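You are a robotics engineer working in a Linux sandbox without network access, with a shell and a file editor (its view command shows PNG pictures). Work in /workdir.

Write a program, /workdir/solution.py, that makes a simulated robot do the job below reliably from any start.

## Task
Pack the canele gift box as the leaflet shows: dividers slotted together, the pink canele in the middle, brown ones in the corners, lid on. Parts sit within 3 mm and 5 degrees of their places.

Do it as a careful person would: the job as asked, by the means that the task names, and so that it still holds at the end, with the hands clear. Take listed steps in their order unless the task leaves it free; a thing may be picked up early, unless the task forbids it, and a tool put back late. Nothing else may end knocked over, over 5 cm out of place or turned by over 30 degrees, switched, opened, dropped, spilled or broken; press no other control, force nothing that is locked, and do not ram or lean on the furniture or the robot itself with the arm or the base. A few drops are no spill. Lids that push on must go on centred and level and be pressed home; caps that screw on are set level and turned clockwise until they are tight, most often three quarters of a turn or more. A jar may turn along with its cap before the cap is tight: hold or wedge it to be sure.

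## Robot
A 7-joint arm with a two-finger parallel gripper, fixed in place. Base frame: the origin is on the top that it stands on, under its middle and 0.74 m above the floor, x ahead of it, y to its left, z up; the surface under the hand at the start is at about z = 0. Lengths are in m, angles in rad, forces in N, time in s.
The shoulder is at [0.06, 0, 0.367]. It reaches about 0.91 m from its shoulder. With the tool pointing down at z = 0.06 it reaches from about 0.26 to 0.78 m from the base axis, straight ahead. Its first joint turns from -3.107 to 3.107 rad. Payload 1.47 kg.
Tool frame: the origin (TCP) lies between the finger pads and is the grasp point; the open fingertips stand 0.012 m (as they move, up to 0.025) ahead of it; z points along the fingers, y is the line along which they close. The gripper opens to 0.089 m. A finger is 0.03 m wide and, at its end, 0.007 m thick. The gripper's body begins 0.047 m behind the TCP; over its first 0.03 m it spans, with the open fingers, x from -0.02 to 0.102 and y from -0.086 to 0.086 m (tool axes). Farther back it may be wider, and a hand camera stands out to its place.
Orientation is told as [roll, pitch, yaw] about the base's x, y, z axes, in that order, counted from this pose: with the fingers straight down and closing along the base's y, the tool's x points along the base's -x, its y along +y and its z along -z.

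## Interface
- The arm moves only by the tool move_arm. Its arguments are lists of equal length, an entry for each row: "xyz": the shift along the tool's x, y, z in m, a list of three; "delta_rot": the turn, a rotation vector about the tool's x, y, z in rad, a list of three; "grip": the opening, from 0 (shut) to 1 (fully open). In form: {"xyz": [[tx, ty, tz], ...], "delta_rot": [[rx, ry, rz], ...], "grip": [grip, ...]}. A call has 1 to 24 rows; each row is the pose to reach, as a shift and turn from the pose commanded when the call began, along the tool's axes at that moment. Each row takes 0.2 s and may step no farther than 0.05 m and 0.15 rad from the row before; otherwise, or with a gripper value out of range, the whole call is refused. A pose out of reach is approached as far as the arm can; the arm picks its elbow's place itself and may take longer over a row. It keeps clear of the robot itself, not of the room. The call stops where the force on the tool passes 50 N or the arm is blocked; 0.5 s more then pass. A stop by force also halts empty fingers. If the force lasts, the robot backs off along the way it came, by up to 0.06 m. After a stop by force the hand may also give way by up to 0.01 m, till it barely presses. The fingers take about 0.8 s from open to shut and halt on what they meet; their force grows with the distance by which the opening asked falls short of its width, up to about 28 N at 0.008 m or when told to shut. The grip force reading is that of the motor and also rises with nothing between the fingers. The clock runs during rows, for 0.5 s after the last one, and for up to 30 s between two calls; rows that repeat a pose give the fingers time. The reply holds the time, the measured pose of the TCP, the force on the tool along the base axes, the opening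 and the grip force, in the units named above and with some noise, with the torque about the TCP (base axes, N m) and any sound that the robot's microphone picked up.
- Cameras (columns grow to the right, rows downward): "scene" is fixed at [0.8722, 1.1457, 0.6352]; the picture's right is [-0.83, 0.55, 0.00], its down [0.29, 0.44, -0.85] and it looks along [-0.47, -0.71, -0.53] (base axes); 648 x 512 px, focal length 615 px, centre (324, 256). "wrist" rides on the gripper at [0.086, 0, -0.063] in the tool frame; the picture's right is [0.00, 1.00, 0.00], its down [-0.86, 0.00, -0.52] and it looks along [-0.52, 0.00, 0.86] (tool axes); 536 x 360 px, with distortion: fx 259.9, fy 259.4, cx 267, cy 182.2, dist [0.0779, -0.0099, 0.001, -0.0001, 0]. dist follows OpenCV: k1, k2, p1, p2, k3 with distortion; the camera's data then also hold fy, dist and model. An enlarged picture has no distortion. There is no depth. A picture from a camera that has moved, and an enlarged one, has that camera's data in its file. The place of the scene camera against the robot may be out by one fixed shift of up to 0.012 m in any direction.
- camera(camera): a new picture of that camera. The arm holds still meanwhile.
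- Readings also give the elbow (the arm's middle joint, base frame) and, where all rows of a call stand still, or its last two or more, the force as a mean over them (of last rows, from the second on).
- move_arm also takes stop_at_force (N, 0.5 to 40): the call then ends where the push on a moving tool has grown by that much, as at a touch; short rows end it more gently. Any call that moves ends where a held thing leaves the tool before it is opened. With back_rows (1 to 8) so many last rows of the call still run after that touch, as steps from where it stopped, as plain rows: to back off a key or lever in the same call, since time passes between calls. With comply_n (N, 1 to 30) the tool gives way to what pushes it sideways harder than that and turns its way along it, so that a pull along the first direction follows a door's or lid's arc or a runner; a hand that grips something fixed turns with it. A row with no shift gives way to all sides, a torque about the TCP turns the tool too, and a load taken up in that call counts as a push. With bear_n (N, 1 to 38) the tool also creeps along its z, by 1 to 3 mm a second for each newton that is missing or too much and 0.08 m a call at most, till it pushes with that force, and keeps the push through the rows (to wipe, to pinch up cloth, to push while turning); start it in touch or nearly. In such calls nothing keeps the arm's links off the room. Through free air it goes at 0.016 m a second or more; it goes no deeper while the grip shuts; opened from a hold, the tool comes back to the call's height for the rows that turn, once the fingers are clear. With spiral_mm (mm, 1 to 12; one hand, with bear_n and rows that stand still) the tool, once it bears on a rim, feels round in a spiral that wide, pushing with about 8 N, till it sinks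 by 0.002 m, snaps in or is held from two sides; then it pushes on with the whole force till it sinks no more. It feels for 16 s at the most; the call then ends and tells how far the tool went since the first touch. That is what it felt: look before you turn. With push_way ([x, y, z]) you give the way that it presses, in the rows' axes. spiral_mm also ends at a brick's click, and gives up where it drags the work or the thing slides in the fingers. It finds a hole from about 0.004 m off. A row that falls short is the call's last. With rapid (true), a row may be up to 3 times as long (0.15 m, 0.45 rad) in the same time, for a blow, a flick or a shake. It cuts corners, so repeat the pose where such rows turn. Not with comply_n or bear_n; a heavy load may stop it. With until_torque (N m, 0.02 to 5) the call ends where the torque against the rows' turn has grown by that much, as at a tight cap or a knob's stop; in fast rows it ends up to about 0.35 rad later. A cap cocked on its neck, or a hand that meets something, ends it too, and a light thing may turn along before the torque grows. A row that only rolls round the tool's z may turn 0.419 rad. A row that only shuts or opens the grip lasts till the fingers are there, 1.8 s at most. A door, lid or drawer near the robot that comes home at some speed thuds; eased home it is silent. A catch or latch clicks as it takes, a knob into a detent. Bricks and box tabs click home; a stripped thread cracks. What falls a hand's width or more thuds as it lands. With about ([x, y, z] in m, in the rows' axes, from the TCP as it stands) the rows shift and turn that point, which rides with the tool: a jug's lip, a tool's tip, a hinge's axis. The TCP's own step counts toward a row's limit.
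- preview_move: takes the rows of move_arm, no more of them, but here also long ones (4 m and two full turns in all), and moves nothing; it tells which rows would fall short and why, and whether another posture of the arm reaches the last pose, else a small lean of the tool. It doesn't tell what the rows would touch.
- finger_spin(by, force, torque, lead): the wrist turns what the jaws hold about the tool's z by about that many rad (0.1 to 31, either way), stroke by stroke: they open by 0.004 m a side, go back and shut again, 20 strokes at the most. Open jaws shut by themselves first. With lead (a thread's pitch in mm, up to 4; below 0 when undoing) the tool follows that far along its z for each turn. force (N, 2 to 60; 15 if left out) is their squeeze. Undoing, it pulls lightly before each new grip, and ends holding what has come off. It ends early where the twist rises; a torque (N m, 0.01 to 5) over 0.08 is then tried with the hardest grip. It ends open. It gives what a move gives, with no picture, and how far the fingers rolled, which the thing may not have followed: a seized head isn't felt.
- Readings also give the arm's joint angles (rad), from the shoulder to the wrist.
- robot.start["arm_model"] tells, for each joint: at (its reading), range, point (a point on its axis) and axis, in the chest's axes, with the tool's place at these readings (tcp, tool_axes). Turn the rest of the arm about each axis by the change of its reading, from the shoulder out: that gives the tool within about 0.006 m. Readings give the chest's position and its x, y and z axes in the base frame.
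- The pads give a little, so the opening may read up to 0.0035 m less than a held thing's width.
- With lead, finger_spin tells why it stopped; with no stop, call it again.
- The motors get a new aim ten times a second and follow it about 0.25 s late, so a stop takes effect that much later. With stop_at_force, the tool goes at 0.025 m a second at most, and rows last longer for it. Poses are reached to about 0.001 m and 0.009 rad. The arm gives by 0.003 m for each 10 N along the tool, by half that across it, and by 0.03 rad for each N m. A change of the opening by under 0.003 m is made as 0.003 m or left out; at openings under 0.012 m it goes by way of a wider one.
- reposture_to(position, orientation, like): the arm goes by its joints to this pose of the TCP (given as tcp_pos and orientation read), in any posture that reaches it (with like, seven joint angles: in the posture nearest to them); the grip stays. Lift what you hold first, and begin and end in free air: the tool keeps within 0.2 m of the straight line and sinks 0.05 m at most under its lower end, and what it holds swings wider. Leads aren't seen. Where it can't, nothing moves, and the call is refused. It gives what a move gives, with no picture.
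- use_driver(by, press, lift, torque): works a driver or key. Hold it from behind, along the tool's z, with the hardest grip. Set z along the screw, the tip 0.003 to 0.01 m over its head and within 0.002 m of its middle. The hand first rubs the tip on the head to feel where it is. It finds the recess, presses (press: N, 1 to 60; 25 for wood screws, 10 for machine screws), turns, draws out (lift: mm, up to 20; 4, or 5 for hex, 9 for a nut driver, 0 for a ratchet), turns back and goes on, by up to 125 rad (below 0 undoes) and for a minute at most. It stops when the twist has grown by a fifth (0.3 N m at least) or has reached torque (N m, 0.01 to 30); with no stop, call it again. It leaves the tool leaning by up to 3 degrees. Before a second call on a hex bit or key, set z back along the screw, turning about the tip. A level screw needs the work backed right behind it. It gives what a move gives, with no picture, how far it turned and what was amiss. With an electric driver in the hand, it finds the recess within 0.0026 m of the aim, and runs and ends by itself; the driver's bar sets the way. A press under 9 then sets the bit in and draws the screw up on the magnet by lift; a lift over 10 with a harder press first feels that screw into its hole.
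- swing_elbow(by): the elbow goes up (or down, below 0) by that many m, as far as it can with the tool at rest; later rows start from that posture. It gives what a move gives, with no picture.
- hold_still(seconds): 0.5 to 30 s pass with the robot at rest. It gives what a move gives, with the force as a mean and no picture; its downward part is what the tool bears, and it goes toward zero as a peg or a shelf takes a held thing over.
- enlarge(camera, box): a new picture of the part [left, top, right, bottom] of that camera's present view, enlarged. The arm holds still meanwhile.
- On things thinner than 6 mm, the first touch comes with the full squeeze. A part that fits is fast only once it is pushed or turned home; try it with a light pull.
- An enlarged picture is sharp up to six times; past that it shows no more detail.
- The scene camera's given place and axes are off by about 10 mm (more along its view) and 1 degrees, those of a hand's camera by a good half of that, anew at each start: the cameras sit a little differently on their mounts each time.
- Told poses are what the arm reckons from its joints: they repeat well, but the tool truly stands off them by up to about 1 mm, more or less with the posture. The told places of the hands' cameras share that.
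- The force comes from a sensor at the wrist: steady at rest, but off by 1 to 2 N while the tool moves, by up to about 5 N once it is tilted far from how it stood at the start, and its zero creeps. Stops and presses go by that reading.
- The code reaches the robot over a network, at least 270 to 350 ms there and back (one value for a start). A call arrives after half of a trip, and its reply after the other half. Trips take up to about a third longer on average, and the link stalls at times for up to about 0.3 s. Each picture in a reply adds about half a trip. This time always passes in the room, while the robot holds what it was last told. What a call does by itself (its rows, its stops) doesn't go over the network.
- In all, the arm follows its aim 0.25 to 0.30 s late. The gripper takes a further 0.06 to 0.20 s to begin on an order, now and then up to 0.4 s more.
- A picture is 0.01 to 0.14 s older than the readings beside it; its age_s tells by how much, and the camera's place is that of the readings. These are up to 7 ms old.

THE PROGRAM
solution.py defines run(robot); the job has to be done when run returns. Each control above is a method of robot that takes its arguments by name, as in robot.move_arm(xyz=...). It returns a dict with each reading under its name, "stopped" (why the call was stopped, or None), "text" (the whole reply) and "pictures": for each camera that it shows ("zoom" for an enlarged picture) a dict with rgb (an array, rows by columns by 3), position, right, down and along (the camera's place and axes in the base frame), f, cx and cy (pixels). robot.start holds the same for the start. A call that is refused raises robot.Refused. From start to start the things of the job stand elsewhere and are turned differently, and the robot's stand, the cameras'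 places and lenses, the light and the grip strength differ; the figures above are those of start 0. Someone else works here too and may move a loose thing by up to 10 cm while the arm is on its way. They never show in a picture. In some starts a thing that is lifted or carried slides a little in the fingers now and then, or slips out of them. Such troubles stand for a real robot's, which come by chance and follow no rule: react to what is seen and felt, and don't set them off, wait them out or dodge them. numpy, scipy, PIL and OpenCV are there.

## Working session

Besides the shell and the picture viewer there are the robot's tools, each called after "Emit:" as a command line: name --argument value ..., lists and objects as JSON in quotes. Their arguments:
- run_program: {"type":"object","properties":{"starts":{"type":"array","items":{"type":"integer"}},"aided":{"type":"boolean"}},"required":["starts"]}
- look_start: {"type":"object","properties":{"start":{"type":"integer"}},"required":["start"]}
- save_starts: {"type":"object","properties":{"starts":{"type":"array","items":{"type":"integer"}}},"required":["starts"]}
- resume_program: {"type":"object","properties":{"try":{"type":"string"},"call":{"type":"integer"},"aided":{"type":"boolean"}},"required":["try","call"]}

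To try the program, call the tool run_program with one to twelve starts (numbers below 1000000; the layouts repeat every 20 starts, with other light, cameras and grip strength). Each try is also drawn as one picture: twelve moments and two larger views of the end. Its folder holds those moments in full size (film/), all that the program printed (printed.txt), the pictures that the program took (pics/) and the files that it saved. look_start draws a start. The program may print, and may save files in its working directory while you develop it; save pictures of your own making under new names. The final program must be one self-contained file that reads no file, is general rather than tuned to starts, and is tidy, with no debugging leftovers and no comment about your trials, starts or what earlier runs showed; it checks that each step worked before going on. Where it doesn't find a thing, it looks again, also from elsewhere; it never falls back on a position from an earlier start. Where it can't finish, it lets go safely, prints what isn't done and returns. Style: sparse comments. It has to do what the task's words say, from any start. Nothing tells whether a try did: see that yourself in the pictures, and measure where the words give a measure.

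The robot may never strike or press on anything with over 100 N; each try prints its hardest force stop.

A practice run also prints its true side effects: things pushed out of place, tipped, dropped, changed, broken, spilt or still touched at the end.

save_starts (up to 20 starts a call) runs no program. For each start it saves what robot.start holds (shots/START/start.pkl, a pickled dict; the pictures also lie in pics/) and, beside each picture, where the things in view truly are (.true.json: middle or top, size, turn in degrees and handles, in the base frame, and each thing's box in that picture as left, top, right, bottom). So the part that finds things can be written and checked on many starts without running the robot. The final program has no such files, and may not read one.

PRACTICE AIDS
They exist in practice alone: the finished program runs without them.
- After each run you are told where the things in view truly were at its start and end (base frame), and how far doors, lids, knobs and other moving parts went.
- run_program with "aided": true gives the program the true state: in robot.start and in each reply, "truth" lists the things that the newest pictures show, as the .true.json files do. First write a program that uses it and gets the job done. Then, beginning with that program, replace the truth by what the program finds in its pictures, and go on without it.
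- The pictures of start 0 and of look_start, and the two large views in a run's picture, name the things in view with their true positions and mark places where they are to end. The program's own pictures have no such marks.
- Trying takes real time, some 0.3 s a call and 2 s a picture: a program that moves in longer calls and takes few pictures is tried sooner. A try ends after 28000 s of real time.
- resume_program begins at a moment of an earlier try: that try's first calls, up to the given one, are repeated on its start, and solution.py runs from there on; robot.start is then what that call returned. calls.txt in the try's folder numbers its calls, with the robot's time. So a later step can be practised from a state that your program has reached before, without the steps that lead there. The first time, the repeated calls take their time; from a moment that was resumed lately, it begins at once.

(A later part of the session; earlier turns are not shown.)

```bash
cd /workdir && sed -n 1,380p src/c_task.py
```

```text
# ---------------------------------------------------------------- the job

# Places in the box, whose x points away from the leaflet
DIVIDER_PLACES = [("white", upright(x * SLOT, 0, BOX_FLOOR, QUARTER)) for x in (-1, 1)] \
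    + [("red", upright(0, y * SLOT, BOX_FLOOR)) for y in (-1, 1)]
CANELE_PLACES = [(colour, upright(x * CELL, y * CELL, BOX_FLOOR)) for colour, cells in (
    ("pink", [(0, 0)]), ("green", [(0, 1), (1, 0), (-1, 0), (0, -1)]),
    ("brown", [(1, 1), (-1, 1), (1, -1), (-1, -1)])) for x, y in cells]

CANELE_HOLD = 0.0275  # the pads begin here, so that they stay above the dividers
CANELE_OPENING = 0.043
PINCH = {"pink": 0.0291, "green": 0.0297, "brown": 0.0297}
STOUTER = 0.0033  # a canele's foot and its length, against its top
ALL_ROUND = np.radians(np.arange(-165, 166, 15))
TRIES = 7


def canele_grasp(pose, facing, tilt):
    """The hand with the top of the canele between its pads."""
    hand = hand_at(apply(pose, (0, 0, CANELE_HOLD)), facing, tilt)
    lean = lean_in(between(hand, pose))
    return hand @ frame((0.015 * np.clip(lean / 0.9, -1, 1), 0, 0.006 * ramp(abs(lean), 0.6, 1.2) - fingertip(0.036)))


def lean_in(held):
    """How far a held thing's axis is turned from the fingers' roots toward the camera."""
    return np.arctan2(held[0, 2], -held[2, 2])


def setting_down(held, spot, facing, tilt):
    """The hand's pose with the held canele resting on the spot."""
    hand = hand_at((0, 0, 0), facing, tilt)
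    foot = apply(hand @ held, CANELE_POINTS)[:, 2].min() - CANELE_PROFILE[0][1]
    return frame(spot - np.r_[apply(hand, held[:3, 3])[:2], foot]) @ hand


def knob_grasp(lid, facing, tilt):
    """The hand with the lower corner of its pads just over the lid, beside the knob's axis."""
    facing -= yaw_of(lid)
    corner = (0, 0, LID_TOP + 0.003) - heading(facing) * (0.015 - 0.014 * tilt)
    return lid @ hand_at(corner, facing, tilt) @ frame((0.015, 0, -fingertip(0.024)))


class Packer:
    def __init__(self, robot):
        self.robot = robot
        self.arm = Arm(robot)
        self.lens = Lens()
        self.wrist = robot.start["pictures"]["wrist"]
        self.camera_in_hand = between(self.arm.pose, View(self.wrist, self.lens).told)
        self.box = self.leaflet = None
        self.last_seen = {}
        self.approached = []
        self.caneles = []
        self.vacated = []
        self.packed = {}
        self.disturbed = False
        self.way_back = []
        self.in_doubt = False

    # ------------------------------------------------------------ looking

    def look(self, points=None):
        """A wrist picture, enlarged to these points."""
        size = np.array(self.wrist["rgb"].shape[1::-1], float)
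        corner, extent = np.zeros(2), size
        if points is not None:
            local = apply(np.linalg.inv(self.arm.pose @ self.camera_in_hand @ self.lens.mount), points)
            pixels = self.wrist["f"] * local[:, :2] / local[:, 2:] + (self.wrist["cx"], self.wrist["cy"])
            pixels = np.clip(pixels, 0, size)
            extent = size * np.clip(1.08 * (np.ptp(pixels, axis=0) / size).max(), 0.2, 1)
            corner = np.clip((pixels.min(0) + pixels.max(0) - extent) / 2, 0, size - extent)
        box = [int(round(v)) for v in np.r_[corner, corner + extent]]
        view = View(self.robot.enlarge(camera="wrist", box=box)["pictures"]["zoom"], self.lens)
        for side in (-1, 1):
            view = view.without(finger_points(self.arm.width, side), self.arm.pose)
        return view

    def look_at(self, pose, half, high):
        return self.look(pose[:3, 3] + corners((-half, half), (-half, half), (0, high)))

    @property
    def outward(self):
        return yaw_of(self.box)

    def overview(self, spot):
        spot = polar(max(radius_of(spot), 0.3), bearing(spot))
        excess = radius_of(spot) - 0.62
        facing = self.outward if excess < 0 else bearing(spot)
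        hands = [vantage(spot, 0.34, way, 0.26 + np.clip(2 * excess, 0, 0.5) - less)
                 for less in (0, 0.15) for way in (facing, bearing(spot))]
        self.arm.rise(0.1)
        self.arm.travel(min(hands, key=self.arm.chain.strain), FULL_OPENING)
        return self.look()

    def behind_leaflet(self, pose):
        if self.leaflet is None:
            return False
        x, y = between(self.leaflet, pose)[:2, 3]
        return x < 0.012 and abs(y) < LEAFLET_HALF + 0.02

    def in_box(self, pose, margin=0.0):
        return abs(between(self.box, pose)[:2, 3]).max() < BOX_OUTER + margin

    def search(self, kind, spotted):
        """Looks where things of this kind were last seen, then all along the table."""
        def visits(pose):
            return sum(apart(pose, earlier) < 0.015 for earlier in self.approached)

        spots = [apply(self.box, (x, y, 0)) for x in (0, 0.12) for y in (0.22, -0.22, 0.42, -0.42, 0)]
        spots = [spot for spot in spots if radius_of(spot) < 0.9]
        if kind in self.last_seen:
            near = self.last_seen[kind]
            spots = [near] + sorted(spots, key=lambda spot: np.linalg.norm(spot - near))
        found = []
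        for spot in spots:
            found += [pose for pose in spotted(self.overview(spot), spot) if not self.behind_leaflet(pose)]
            if found and min(map(visits, found)) < 3:
                break
        if not found:
            raise Trouble(f"no {kind} is to be seen")
        self.approached.append(min(found, key=visits))
        return self.approached[-1]

    # ------------------------------------------------------------ room

    def clearance(self, hand, opening, caneles=()):
        """How near the arm comes to the table, the leaflet and these caneles."""
        points, thickness = arm_points(hand, opening)
        z = points[:, 2]
        gaps = [z]
        if self.leaflet is not None:
            x, y, _ = apply(np.linalg.inv(self.leaflet), points).T
            gaps.append(np.max([x * np.cos(LEAFLET_LEAN) + z * np.sin(LEAFLET_LEAN),
                                abs(y) - LEAFLET_HALF, z - LEAFLET_HIGH], 0))
        for pose in caneles:
            gaps.append(np.maximum(np.linalg.norm(points[:, :2] - pose[:2, 3], axis=1) - 0.019, z - 0.048))
        return (np.min(gaps, 0) - thickness).min()

    def sunk_in_box(self, hand):
        """How far the open fingers at this pose reach under the top of the box and its dividers."""
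        points = apply(np.linalg.inv(self.box), arm_points(hand, CANELE_OPENING)[0])
        depths = BOX_RIM + 1.5 * MM - points[abs(points[:, :2]).max(1) < BOX_OUTER + MM, 2]
        return depths.max(initial=0.0)

    def choose(self, hands, room, caneles=(), lift=0.0):
        """Of these hand poses, one that has room and is in easy reach, also when lifted."""
        bounds = [min(self.clearance(hand, CANELE_OPENING, caneles), room) - 0.001 * abs(wrap(yaw_of(hand) - self.outward))
                  for hand in hands]
        best, merit = None, -np.inf
        for bound, hand in sorted(zip(bounds, hands), key=lambda pair: -pair[0]):
            if bound > merit and self.clearance(hand, CANELE_OPENING) > 0:
                strain = max(self.arm.chain.strain(hand), self.arm.chain.strain(raised(hand, lift)))
                if strain < 1 and bound - 0.004 * strain > merit:
                    best, merit = hand, bound - 0.004 * strain
        if best is None:
            raise OutOfReach("the arm does not get there")
        return best

    def look_closely(self, pose, distance, tilts, facings):
        hands = [vantage(pose[:3, 3], distance, facing, tilt) for tilt in tilts for facing in facings]
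        self.arm.travel(self.choose(hands, 0.02), CANELE_OPENING)
        return self.look_at(pose, 0.034, CANELE_HIGH)

    def look_down_on(self, pose):
        return self.look_closely(pose, 0.19, [0.35], self.outward + ALL_ROUND)

    def past_obstacles(self, view, pose):
        """The view without the walls, dividers and caneles that stand in front of this pose."""
        for side in (self.box, self.box @ upright(0, 0, 0, QUARTER)):
            eye, thing = between(side, view.camera)[0, 3], between(side, pose)[0, 3]
            for x in (-BOX_INNER - 0.002, -SLOT, SLOT, BOX_INNER + 0.002):
                if (eye - x) * (thing - x) < 0 and self.in_box(pose, 0.03):
                    view = view.without(corners((x - 0.003, x + 0.003), (-BOX_OUTER, BOX_OUTER), (0, BOX_RIM)), side)
        for other in self.others(pose):
            if apart(other, view.camera) < apart(pose, view.camera):
                view = view.without(CANELE_POINTS, other)
        return view

    # ------------------------------------------------------------ the box

    def spot_box(self, view, centre, span):
        fits = recognise(view, BOX, centre, span, ROUGH, (-0.02, -0.01, 0, 0.01, 0.02), 1.5 * MM, 2)
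        return fits[0].pose if fits and fits[0].match > 0.8 and fits[0].count > 30 else None

    def find_box(self):
        scene = self.robot.start["pictures"]["scene"]
        middle = bearing(np.array(scene["position"]) - np.array(scene["along"]) * scene["position"][2] / scene["along"][2])
        self.arm.rise(0.36)
        for radius in (0.52, 0.62):
            for facing in middle + np.array([0, -0.45, 0.45, -0.9, 0.9]):
                spot = polar(radius, facing)
                self.arm.take_posture(vantage(spot, 0.45, facing, 0.26))
                box = self.spot_box(self.look(), spot, 0.3)
                if box is not None:
                    self.take_box_pose(box, facing)
                    return
        raise Trouble("the box is not to be seen")

    def take_box_pose(self, pose, outward):
        self.box = upright(*pose[:2, 3], 0, outward + wrap(yaw_of(pose) - outward, QUARTER))

    def get_bearings(self):
        """Finds the box and the leaflet, and calibrates the camera on the box from several sides."""
        self.lens.mount = np.eye(4)
        self.find_box()
        for facing in self.outward + np.array([0, -1, 1]) * QUARTER:
            self.arm.travel(vantage(self.box[:3, 3], 0.42, facing, 0.1), FULL_OPENING)
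            wide = self.look()
            self.leaflet = find_leaflet(wide, self.box)
            if self.leaflet is not None:
                self.take_box_pose(self.box, yaw_of(self.leaflet))
                break
        views, poses = [], []
        for turn, ahead, aside, height in ((-1, 0.03, -0.03, 0.17), (0, 0.04, 0.06, 0.2), (1, 0.03, 0.03, 0.17),
                                           (0, 0.025, 0.035, 0.11), (0, 0.025, -0.035, 0.11)):
            side = self.box @ upright(0, 0, 0, turn * QUARTER)
            self.arm.travel(hand_at(apply(side, (ahead, aside, height)), yaw_of(side)), FULL_OPENING)
            views.append(self.look_at(self.box, 0.115, BOX_RIM))
            poses.append(self.spot_box(views[-1], self.box[:2, 3], 0.04))
            if poses[-1] is None:
                raise Trouble("the box is no longer where it was")
        box, match = calibrate(views, poses)
        if match < 0.7:
            raise Trouble("the pictures of the box do not agree")
        self.take_box_pose(box, self.outward)
        steps = np.linspace(-0.05, 0.05, 11)
        pixels = views[1].project(corners(steps, steps, [BOX_FLOOR]), self.box)[0]
        self.lens.tint = np.array([np.nanmedian(views[1].sample(views[1].chroma[..., k], pixels)) for k in (0, 1)])
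        wide.classify()
        self.leaflet = find_leaflet(wide, self.box) if self.leaflet is not None else None
        for kind, model in (("divider", DIVIDERS["red"]), ("canele", CANELES["green"])):
            for pose in scan(wide, model, self.box[:2, 3], 0.35, STAND_TOP, 1):
                self.last_seen[kind] = pose[:3, 3]

    def track_box(self, view):
        """Updates the box's pose from this picture; tells whether it showed the box."""
        found = fit([view], BOX, self.box, STANDING, (0.004, 0.002, 0.0015), 0.7 * MM)
        if found.match < 0.55 or found.doubt[:2].max() > 0.5 * MM:
            fits = recognise(view, BOX, self.box[:2, 3], 0.14, STANDING, tolerance=0.7 * MM, most=5)
            if not fits or fits[0].match < 0.65 or fits[0].count < 20 or fits[0].doubt[:2].max() > 0.5 * MM:
                return False
            found = fits[0]
        self.disturbed |= bool(self.packed) and apart(found.pose, self.box) > 0.005
        self.take_box_pose(found.pose, self.outward)
        return True

    def inspect(self):
        """A picture of the box from straight above."""
        self.arm.rise(0.1)
        for distance, half in ((0.28, 0.115), (0.4, 0.25), (0.28, 0.115), (0.34, 0.25), (0.28, 0.115)):
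            self.arm.travel(vantage(self.box[:3, 3], distance, self.outward, 0.35), FULL_OPENING)
            before = self.box
            view = self.look_at(self.box, half, CANELE_HIGH)
            if self.track_box(view) and apart(before, self.box) < 0.015 and half < 0.2:
                return view
        raise Trouble("the box is not to be seen")

    def line_up(self, hover):
        """Goes to hover(), a pose over the box, until a picture from there confirms the box's place."""
        for _ in range(4):
            self.arm.move(hover(), 0.03, eased=True)
            before = self.box
            if not self.track_box(self.look()):
                self.arm.move(hand_at(apply(self.box, (0.06, 0, 0.22)), self.outward), 0.03, eased=True)
                if not self.track_box(self.look()):
                    break
                if apart(before, self.box) < 0.002:
                    self.arm.move(hover(), 0.03, eased=True)
                    return
            elif apart(before, self.box) < 0.01:
                return
        raise Trouble("the box is not to be seen")

    # ------------------------------------------------------------ dividers

    def handy(self, pose):
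        """The divider's pose, with the end that suits the wrist as its x."""
        return min((pose, pose @ upright(0, 0, 0, np.pi)),
                   key=lambda p: abs(wrap(yaw_of(p) - (self.outward + wrap(bearing(p[:3, 3]) - self.outward) / 2))))

    def spot_dividers(self, view, spot, colour):
        lids = scan(view, LID, spot, 0.3, most=1)
        found = []
        for pose in scan(view, DIVIDERS[colour], spot, 0.2, STAND_TOP):
            ribbon = any(apart(pose, lid) < LID_HALF for lid in lids)
            repeat = any(abs(between(other, pose)[1, 3]) < 0.012 for other in found)
            if not (ribbon or repeat or self.in_box(pose)):
                if fit([view], DIVIDERS[colour], pose, STANDING, (0.004, 0.002), MM).match > 0.3:
                    found.append(pose)
        return found

    def divider_grasp(self, pose):
        """The hand in the divider's axes: the camera sees past its end, and the fingers lean where it is far away."""
        overhang = max(DIVIDER_HALF + 0.012 - (self.camera_in_hand @ self.lens.mount)[0, 3], 0)
        grasps = [hand_at((overhang, 0, DIVIDER_HIGH / 2 + 0.015 * tilt), 0, tilt) @ frame((0, 0, -fingertip(0)))
                  for tilt in (0, 0.1, 0.2, 0.3, 0.4)]
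        return min(grasps, key=lambda grasp: self.arm.chain.strain(pose @ grasp))

    def fetch_divider(self, colour):
        """Takes a divider of this colour and returns its pose in the hand."""
        model = DIVIDERS[colour]
        pose = self.handy(self.search("divider", lambda view, spot: self.spot_dividers(view, spot, colour)))
        for _ in range(3):
            self.arm.travel(pose @ frame((0.012, 0, 0.052)) @ self.divider_grasp(pose), 0.018)
            view = self.look(apply(pose, corners((-0.09, 0.1), (-0.02, 0.02), (0, DIVIDER_HIGH))))
            poses = scan(view, model, pose[:2, 3], 0.012, STAND_TOP, 1)
            if not poses:
                raise Trouble(f"the {colour} divider is no longer there")
            found = fit([view], model, self.handy(poses[0]), (0, 0.005, 0, 0, 0, 0.05), (0.005, 0.003, 0.0015))
            aside, pose = abs(between(pose, found.pose)[1, 3]), end_on(view, colour, found.pose)
            if pose is None:
                break
            if aside < 0.003 and found.match > 0.35:
                self.last_seen["divider"] = pose[:3, 3]
                self.last_seen.setdefault("lid", self.box[:3, 3] + 2 * (pose[:3, 3] - self.box[:3, 3]))
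                return self.take_divider(pose)
        raise Trouble(f"the {colour} divider is not clearly seen")

    def take_divider(self, pose):
        grasp = self.divider_grasp(pose)
        self.arm.move(raised(pose @ grasp, 0.02), opening=0.018)
        if self.arm.move(pose @ grasp, 0.004, touch=5):
            raise Trouble("the fingers met something beside the divider")
        self.way_back = [self.arm.aim]
        self.arm.grip(0)
        if not 0.0015 < self.arm.width < 0.006:
            raise Trouble("the fingers missed the divider")
        held = np.linalg.inv(grasp)
        held[[0, 2], 3] = between(self.arm.pose, pose)[[0, 2], 3]
        self.arm.rise(0.09, 0.012)
        return held

    def divider_in_hand(self, colour, held):
        """The pads centre it, so only its place along them is searched widely."""
        pose = self.arm.pose @ held
        view = self.look(apply(pose, corners((0.02, 0.1), (-0.01, 0.01), (0, DIVIDER_HIGH))))
        found = fit([view], DIVIDERS[colour], pose, (0, 0.0005, 0, 0, 0, 0.008), [MM, MM])
        pose = end_on(view, colour, found.pose)
        if found.match < 0.35 or pose is None:
            raise Trouble("the divider is not in the fingers as it was")
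        return between(self.arm.pose, pose)

    def insert_divider(self, colour, place, held):
        """Lets it into its slots and tells whether it was felt to reach the floor."""
        def home():
            return self.handy(self.box @ place) @ np.linalg.inv(held)

        for offsets in (((0, 0), (1, 0), (0, 1), (0, -1)), ((0, 0), (-1, 0), (1, 1), (1, -1))):
            self.line_up(lambda: raised(home() @ frame((0.02, 0, 0)), 0.06))
            held = self.divider_in_hand(colour, held)
            goal = home()
            self.arm.move(raised(goal, 0.036), 0.02)
            for x, y in offsets:
                aim = goal @ frame((x * 1.2 * MM, y * 1.2 * MM, 0))
                if not self.arm.move(raised(aim, 0.016), 1.3 * MM, touch=3):
                    touched = self.arm.move(raised(aim, -0.003), 0.002, touch=5)
                    short = self.arm.height - goal[2, 3]
                    if short < 0.016:  # it is between its ribs and finds the notches best when it is let go
                        self.arm.grip(0.013)
                        return touched and short < 1.5 * MM
                self.arm.rise(goal[2, 3] + 0.03, 0.005)
        raise Trouble("the divider does not go in")

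    def press_divider(self, place):
        """Presses on it and tells how much too high it stays."""
        top = self.handy(self.box @ place) @ frame((0, 0, DIVIDER_HIGH + fingertip(0))) @ FINGERS_DOWN
        self.arm.move(raised(top, 0.025), opening=0)
        self.arm.move(raised(top, -0.002), 0.002, touch=8)
        return self.arm.height - top[2, 3]

    def divider_sits(self, colour, place):
        view = self.inspect()
        found = fit([view], DIVIDERS[colour], self.box @ place, (0.001, 0.003, 0, 0, 0, 0.02), (0.003, 0.0015), MM)
        ends = [view.share(colour, corners(np.linspace(x, x + 0.03, 7), [0], [DIVIDER_HIGH]), found.pose) for x in (-0.07, 0.04)]
        return found.match > 0.35 and min(ends) > 0.4 and apart(found.pose, self.box @ place) < 0.003

    def pack_divider(self, colour, place):
```

```bash
cd /workdir && sed -n 381,722p src/c_task.py
```

```text
        down = False
        if not (self.in_doubt and self.divider_sits(colour, place)):
            down = self.insert_divider(colour, place, self.fetch_divider(colour))
        for _ in range(3):
            if not self.divider_sits(colour, place):
                raise Trouble("the divider is not in its slots")
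            short = 0 if down else self.press_divider(place)
            if short < 0.0025:
                return
            down = self.insert_divider(colour, place, self.take_divider(raised(self.handy(self.box @ place), short)))
        raise Trouble("the divider does not go down")

    # ------------------------------------------------------------ caneles

    def spot_caneles(self, view, spot, colour):
        seen = [(kind, pose) for kind, model in CANELES.items() for pose in scan(view, model, spot, 0.25, STAND_TOP)]
        self.caneles = [pose for _, pose in seen if not self.in_box(pose)]
        loose = [pose for kind, pose in seen if kind == colour and not self.in_box(pose)
                 and fit([view], CANELES[kind], pose, SLIDING, (0.005, 0.003), 1.5 * MM).match > 0.35]
        return sorted(loose, key=lambda pose: apart(pose, self.box))

    def stray_canele(self, colour):
        """Where a canele of this colour is in the box, other than one that is packed, or None."""
        done = [self.box @ place for kind, place in self.packed.values() if kind == colour]
        for pose in scan(self.inspect(), CANELES[colour], self.box[:2, 3], 0.1, 0.016):
            if self.in_box(pose, 0.005) and all(apart(pose, cell) > 0.014 for cell in done):
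                return pose
        return None

    def others(self, pose):
        packed = [self.box @ place for _, place in self.packed.values()]
        return [other for other in self.caneles + packed if apart(other, pose) > 0.025]

    def locate_canele(self, colour, guess):
        """Its pose from close pictures, exactly upright if it stands."""
        inside = self.in_box(guess)
        model = (CANELES_IN_SHADE if inside else CANELES)[colour]
        views = [self.look_down_on(guess)]
        poses = scan(views[0], model, guess[:2, 3], 0.02, guess[2, 3], 1)
        if not poses:
            raise Trouble(f"the {colour} canele is no longer there")
        guess = poses[0]
        views.append(self.past_obstacles(self.look_closely(guess, 0.16, (-0.2, -0.35), self.outward + ALL_ROUND), guess))
        rough = max((fit(views, model, raised(guess, z), (0.01, 0.01, 0.01, 0, 0, 0), (0.01, 0.005, 0.002), 0.9 * MM)
                     for z in (0, -0.01, 0.012, 0.024)), key=lambda found: found.match).pose
        leaning = fit(views, model, rough, (0.005, 0.005, 0.005, 0.2, 0.2, 0), tolerance=0.9 * MM)
        level = BOX_FLOOR if inside else min((0.0, STAND_TOP), key=lambda z: abs(z - rough[2, 3]))
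        standing = fit(views, model, upright(*rough[:2, 3], level), SLIDING, tolerance=0.9 * MM)
        if standing.match > 0.6 and tilt_of(leaning.pose) < 0.14:
            return standing.pose
        facings = yaw_of(self.arm.aim) + np.array([-1.6, -1.1, 1.1, 1.6])
        views.append(self.past_obstacles(self.look_closely(rough, 0.18, (-0.2, -0.35), facings), rough))
        middle = frame((0, 0, CANELE_HIGH / 2))
        turns = [lean * heading(k * np.pi / 4) for lean in (0.5, QUARTER, np.pi - 0.5) for k in range(8)]
        fits = [fit(views, model, rough @ middle @ frame(turn=turn) @ np.linalg.inv(middle),
                    (0.008, 0.008, 0.008, 0.3, 0.3, 0), tolerance=0.9 * MM) for turn in turns + [(0, 0, 0), (np.pi, 0, 0)]]
        best = max(fits, key=lambda found: found.match)
        if best.match < 0.45:
            raise Trouble(f"the {colour} canele is not clearly seen")
        return best.pose

    def take_canele(self, pose, hand, pinch):
        """Closes on it and returns its pose in the hand."""
        self.arm.move(raised(hand, 0.016 + 0.025 * np.sin(tilt_of(pose))), 0.03, opening=CANELE_OPENING)
        self.arm.move(hand, 0.002, touch=3)
        if self.arm.height > hand[2, 3] + (0.005 if tilt_of(pose) > 0 else 0.002):
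            raise Trouble("the fingers met something beside the canele")
        self.way_back = [self.arm.aim]
        self.arm.grip(pinch)
        if not self.arm.holding:
            raise Trouble("the fingers missed the canele")
        held = between(self.arm.pose, pose)
        held[1, 3] -= apply(held, (0, 0, CANELE_HIGH / 2))[1]
        return held

    def set_canele(self, goal):
        if self.arm.move(raised(goal, 0.005), 0.003, touch=3) and self.arm.height > goal[2, 3] + 0.014:
            raise Trouble("the canele met something on its way down")
        self.arm.move(raised(goal, -0.3 * MM), 0.7 * MM, touch=2.5)
        self.arm.grip(CANELE_OPENING - 0.002)
        self.arm.rise(goal[2, 3] + 0.02, 0.005)

    def take_any_way(self, colour, pose):
        """Takes a canele by its upper end or, if it lies hemmed in, by both ends. Returns also the tilt that rights it."""
        others = self.others(pose)
        topsy = tilt_of(pose) > 2.0
        upper = pose @ frame((0, 0, CANELE_HIGH), (np.pi, 0, 0)) if topsy else pose
        lean, towards = tilt_of(upper), np.arctan2(upper[1, 2], upper[0, 2])
        facings = ALL_ROUND if lean < 0.15 else [towards] if lean > 0.6 and not topsy else [towards, towards + np.pi]
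        hands = [canele_grasp(upper, facing, tilt) for tilt in (-0.2, 0, -0.35, 0.2) for facing in facings]
        sunk = [self.sunk_in_box(hand) for hand in hands]
        if min(sunk) < 0.003 or lean < 1.1:
            hands = [raised(hand, depth) for hand, depth in zip(hands, sunk) if depth < max(min(sunk), 0.002) + MM]
            held = self.take_canele(pose, self.choose(hands, 0.004, others, 0.07), PINCH[colour] + topsy * STOUTER)
            return held, np.clip(wrap(lean_in(held) - 1) + 1, -0.35, 1.1)
        middle = apply(pose, (0, 0, CANELE_HIGH / 2)) + (0, 0, fingertip(0.036))
        hands = [hand_at(middle, towards + turn) for turn in (-QUARTER, QUARTER)]
        hand = self.choose([raised(hand, self.sunk_in_box(hand)) for hand in hands], 0.004, others, 0.07)
        return self.take_canele(pose, hand, PINCH[colour] + STOUTER), 0.0

    def move_canele(self, colour, pose):
        """Moves one that cannot be taken from above to a free spot, as upright as the hand can turn it."""
        others = self.others(pose)
        spots = [polar(radius_of(pose[:3, 3]) + step, bearing(pose[:3, 3])) for step in (0, 0.06, 0.12)]
        spots = [spot for spot in self.vacated + spots if radius_of(spot) > 0.25 and not self.in_box(frame(spot), 0.05)
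                 and all(apart(frame(spot), other) > 0.06 for other in others)][:3]
        held, tilt = self.take_any_way(colour, pose)
        self.arm.rise(self.arm.height + 0.07, 0.01)
        goal = self.choose([setting_down(held, spot, facing, tilt) for spot in spots for facing in ALL_ROUND],
                           0.02, others, 0.07)
        self.arm.move(raised(goal, 0.07), 0.03, eased=True)
        self.arm.move(raised(goal, 0.02), 0.01)
        self.set_canele(goal)
        self.arm.rise(0.12)
        return upright(*apply(goal @ held, (0, 0, CANELE_HIGH / 2))[:2], STAND_TOP)

    def fetch_canele(self, colour):
        """Takes a canele of this colour from above and returns its pose in the hand."""
        pose = self.stray_canele(colour) if self.in_doubt else None
        if pose is None:
            pose = self.search("canele", lambda view, spot: self.spot_caneles(view, spot, colour))
        else:
            self.spot_caneles(self.overview(self.last_seen["canele"]), self.last_seen["canele"], colour)
        for _ in range(5):
            pose = self.locate_canele(colour, pose)
            hand = None
            if tilt_of(pose) == 0:
                with suppress(OutOfReach):
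                    hand = self.choose([canele_grasp(pose, facing, 0) for facing in self.outward + ALL_ROUND],
                                       0.008, self.others(pose), 0.05)
            if hand is not None:
                held = self.take_canele(pose, hand, PINCH[colour])
                if not self.in_box(pose):
                    self.vacated.append(pose[:3, 3])
                    self.last_seen["canele"] = np.mean(self.vacated, 0)
                self.arm.rise(0.11, 0.01)
                return held
            pose = self.move_canele(colour, pose)
        raise Trouble(f"the {colour} canele does not stand where it can be taken")

    def canele_home(self, place, held):
        return setting_down(held, (self.box @ place)[:3, 3], self.outward, 0)

    def canele_in_cell(self, colour, place):
        """Where the canele stands in this cell, or None."""
        for _ in range(2):
            before = self.box
            self.arm.rise(0.09)
            view = self.look_down_on(self.box @ place)
            self.inspect()
            if apart(before, self.box) < 0.003:
                break
        cell, model = self.box @ place, CANELES_IN_SHADE[colour]
        poses = scan(view, model._replace(probes=model.probes[:3]), cell[:2, 3], 0.012, BOX_FLOOR, 1)
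        if not poses:
            return None
        found = max((fit([view], model, guess, SLIDING, tolerance=MM) for guess in (cell, poses[0])),
                    key=lambda found: found.match)
        return found.pose if found.match > 0.58 else None

    def pack_canele(self, number):
        colour, place = CANELE_PLACES[number]
        self.packed.pop(number, None)
        pose = self.canele_in_cell(colour, place) if self.in_doubt else None
        if pose is None:
            held = self.fetch_canele(colour)
            over = upright(max(place[0, 3], 0.02), place[1, 3], BOX_FLOOR + 0.055)
            self.line_up(lambda: self.canele_home(over, held))
            goal = self.canele_home(place, held)
            self.arm.move(raised(goal, 0.045), 0.02, eased=True)
            if not self.arm.holding:
                raise Trouble("the canele is not in the fingers")
            self.set_canele(goal)
            pose = self.canele_in_cell(colour, place)
        for limit in (0.0018, 0.002, 0.0022, 0.0025):
            if pose is None:
                break
            if apart(pose, self.box @ place) < limit:
                self.packed[number] = colour, place
                return
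            held = self.take_canele(pose, canele_grasp(pose, self.outward, 0), PINCH[colour])
            self.arm.rise(self.arm.height + 0.005, 0.002)
            self.set_canele(self.canele_home(place, held))
            pose = self.canele_in_cell(colour, place)
        raise Trouble(f"the {colour} canele does not stand in the middle of its cell")

    def check_caneles(self):
        """Goes over the cells once more if anything may have upset them."""
        view = self.inspect()
        self.in_doubt = True
        for number, (colour, place) in enumerate(CANELE_PLACES):
            if self.disturbed or not view.share(colour, ring(0.009, 0.034, 12), self.box @ place) > 0.5:
                self.pack_canele(number)
        self.disturbed = False

    # ------------------------------------------------------------ the lid

    def lid_home(self, held):
        """The hand's pose with the lid on the box, from the side that leaves the arm most room."""
        hands = [self.box @ upright(0, 0, BOX_FLOOR, k * QUARTER) @ np.linalg.inv(held) for k in range(4)]
        return max(hands, key=lambda hand: min(self.clearance(hand, 0.04), 0.04) - 0.02 * abs(wrist_turn(hand))
                   - 0.02 * self.arm.chain.strain(raised(hand, 0.05)))

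    def spot_lids(self, view, spot):
        fits = [fit_lid(view, guess) for z in (0, 0.025) for guess in scan(view, LID, spot, 0.25, z, 2)]
        return [found.pose for found in sorted(fits, key=lambda found: -found.count) if found.match > 0.6]

    def take_lid(self, lid):
        """Takes it by the knob and returns its pose in the hand."""
        def merit(choice):
            hand = knob_grasp(lid, *choice)
            room = min(self.clearance(pose, 0.04) for pose in (hand, self.lid_home(between(hand, lid))))
            strain = max(self.arm.chain.strain(raised(hand, z)) for z in (0, 0.07))
            return min(room, 0.04) - 0.02 * abs(choice[0] - radial) - 0.03 * choice[1] - 0.03 * strain - (strain > 1)

        radial = bearing(lid[:3, 3])
        turns = (-0.4, -0.2, 0, 0.2, 0.4) if radius_of(lid[:3, 3]) > 0.6 else np.arange(-1.8, 1.9, 0.3)
        facing, tilt = max(((radial + turn, tilt) for turn in turns for tilt in (0.65, 0.8, 0.9, 1.0)), key=merit)
        self.arm.travel(knob_grasp(lid, facing, tilt) @ frame((0.02, 0, -0.05)), 0.06)
        found = fit_lid(self.look(), lid)
        if found.match < 0.55:
            raise Trouble("the lid is no longer there")
        hand = knob_grasp(found.pose, facing, tilt)
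        self.arm.move(raised(hand, 0.03), opening=0.045)
        if self.arm.move(hand, 0.004, touch=5):
            raise Trouble("the fingers met something beside the knob")
        self.way_back = [self.arm.aim]
        self.arm.grip(0)
        if not 0.017 < self.arm.width < 0.03:
            raise Trouble("the fingers missed the knob")
        held = between(self.arm.pose, found.pose)
        self.arm.move(raised(self.arm.aim, 0.07), 0.015)
        return held

    def carry_lid(self, held):
        """Brings it to the box without passing over the leaflet's foot."""
        x, y = between(self.box, self.arm.pose @ held)[:2, 3]
        stations = [frame(self.box[:3, :3] @ (0.0, np.sign(y) * 0.2, 0.1)) @ self.lid_home(held)]
        if x < 0:
            stations.insert(0, frame(self.box[:3, :3] @ (-x, np.sign(y) * 0.7 * x, 0)) @ self.arm.aim)
        for station in stations:
            self.arm.move(station, 0.025, eased=True)
            self.way_back.append(station)

    def lid_in_hand(self, held):
        found = fit([self.look()], LID, self.arm.pose @ held, (0.005, 0.005, 0.005, 0.05, 0.05, 0.05), tolerance=0.8 * MM)
        if found.match < 0.45:
            raise Trouble("the lid is not in the fingers as it was")
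        return between(self.arm.pose, found.pose)

    def release_lid(self):
        self.arm.grip(0.045)
        self.arm.move(raised(self.arm.aim, 0.04), 0.015)

    def lower_lid(self, held):
        for x, y in ((0, 0), (1, 0), (-1, 0), (0, 1), (0, -1), (0, 0)):
            self.arm.move(raised(self.lid_home(held), 0.05), 0.025, eased=True)
            held = self.lid_in_hand(held)
            goal = frame(self.box[:3, :3] @ (x * 1.3 * MM, y * 1.3 * MM, 0)) @ self.lid_home(held)
            self.arm.move(raised(goal, 0.044), 0.01)
            if self.arm.move(raised(goal, 0.018), 1.3 * MM, touch=3):
                if self.arm.height > goal[2, 3] + 0.031:
                    raise Trouble("the lid met something above the box")
            else:
                self.arm.move(raised(goal, -0.004), 0.002, touch=8)
                if self.arm.height < goal[2, 3] + 0.004:
                    self.release_lid()
                    return
        raise Trouble("the lid does not go on")

    def lay_lid_aside(self, lid):
        """Puts it on the caneles' empty board."""
        held = self.lid_in_hand(self.take_lid(lid))
        x, y, _ = np.mean(self.vacated[:len(CANELE_PLACES)], 0)
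        goal = self.choose([upright(x, y, STAND_TOP, yaw) @ np.linalg.inv(held) for yaw in ALL_ROUND], 0.04, lift=0.09)
        self.arm.move(raised(goal, 0.09), 0.025, eased=True)
        self.arm.move(raised(goal, 0.01), 0.01)
        self.arm.move(raised(goal, -0.012), 0.002, touch=4)
        self.release_lid()
        self.last_seen["lid"] = np.array([x, y, 0])

    def lid_sits(self):
        self.arm.rise(0.12)
        self.arm.travel(vantage(self.box[:3, 3], 0.33, self.outward, 0.35), FULL_OPENING)
        view = self.look_at(self.box, 0.125, 0.07)
        fits = recognise(view, LID, self.box[:2, 3], 0.05, TILTED, (BOX_FLOOR, 0.02, BOX_RIM), most=1)
        return fits and fits[0].match > 0.6 and abs(fits[0].pose[2, 3] - BOX_FLOOR) < 0.0025 and tilt_of(fits[0].pose) < 0.035

    def pack_lid(self):
        if self.in_doubt:
            if self.lid_sits():
                return
            lid = self.search("lid", self.spot_lids)
            if lid[2, 3] != 0 and self.in_box(lid, 0.11):
                self.lay_lid_aside(lid)
            self.check_caneles()
        held = self.take_lid(self.search("lid", self.spot_lids))
        self.carry_lid(held)
        self.lower_lid(self.lid_in_hand(held))
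        if not self.lid_sits():
            raise Trouble("the lid is not home")

    # ------------------------------------------------------------ all of it

    def let_go(self):
        """Puts back what is in the fingers and lifts the hand."""
        if self.arm.holding and self.way_back:
            taken_at = self.way_back[0]
            with suppress(Trouble):
                self.arm.rise(taken_at[2, 3] + 0.06, 0.01)
                for station in self.way_back[:0:-1] + [raised(taken_at, 0.06)]:
                    self.arm.move(station, 0.025, eased=True)
                self.arm.move(taken_at, 0.002, touch=3)
        with suppress(Trouble):
            self.arm.grip(min(self.arm.width + 0.012, FULL_OPENING))
            self.arm.rise(0.12)

    def persist(self, step, *args):
        for attempt in range(TRIES):
            self.in_doubt = attempt > 0
            try:
                return step(*args)
            except (Trouble, self.robot.Refused):
                self.disturbed |= bool(self.packed) and self.in_box(self.arm.pose, 0.12)
                self.let_go()
                if attempt == TRIES - 1:
                    raise


def run(robot):
    packer = Packer(robot)
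    steps = [("finding the box", packer.get_bearings, ())]
    steps += [(f"a {place[0]} divider", packer.pack_divider, place) for place in DIVIDER_PLACES]
    steps += [(f"a {place[0]} canele", packer.pack_canele, (k,)) for k, place in enumerate(CANELE_PLACES)]
    steps += [("the check of the caneles", packer.check_caneles, ()), ("the lid", packer.pack_lid, ())]
    for number, (_, step, args) in enumerate(steps):
        try:
            packer.persist(step, *args)
        except (Trouble, robot.Refused) as trouble:
            print(f"Stopped, as {trouble}. Not done: {', '.join(name for name, _, _ in steps[number:])}.")
            return
    print("The gift box is packed.")
```

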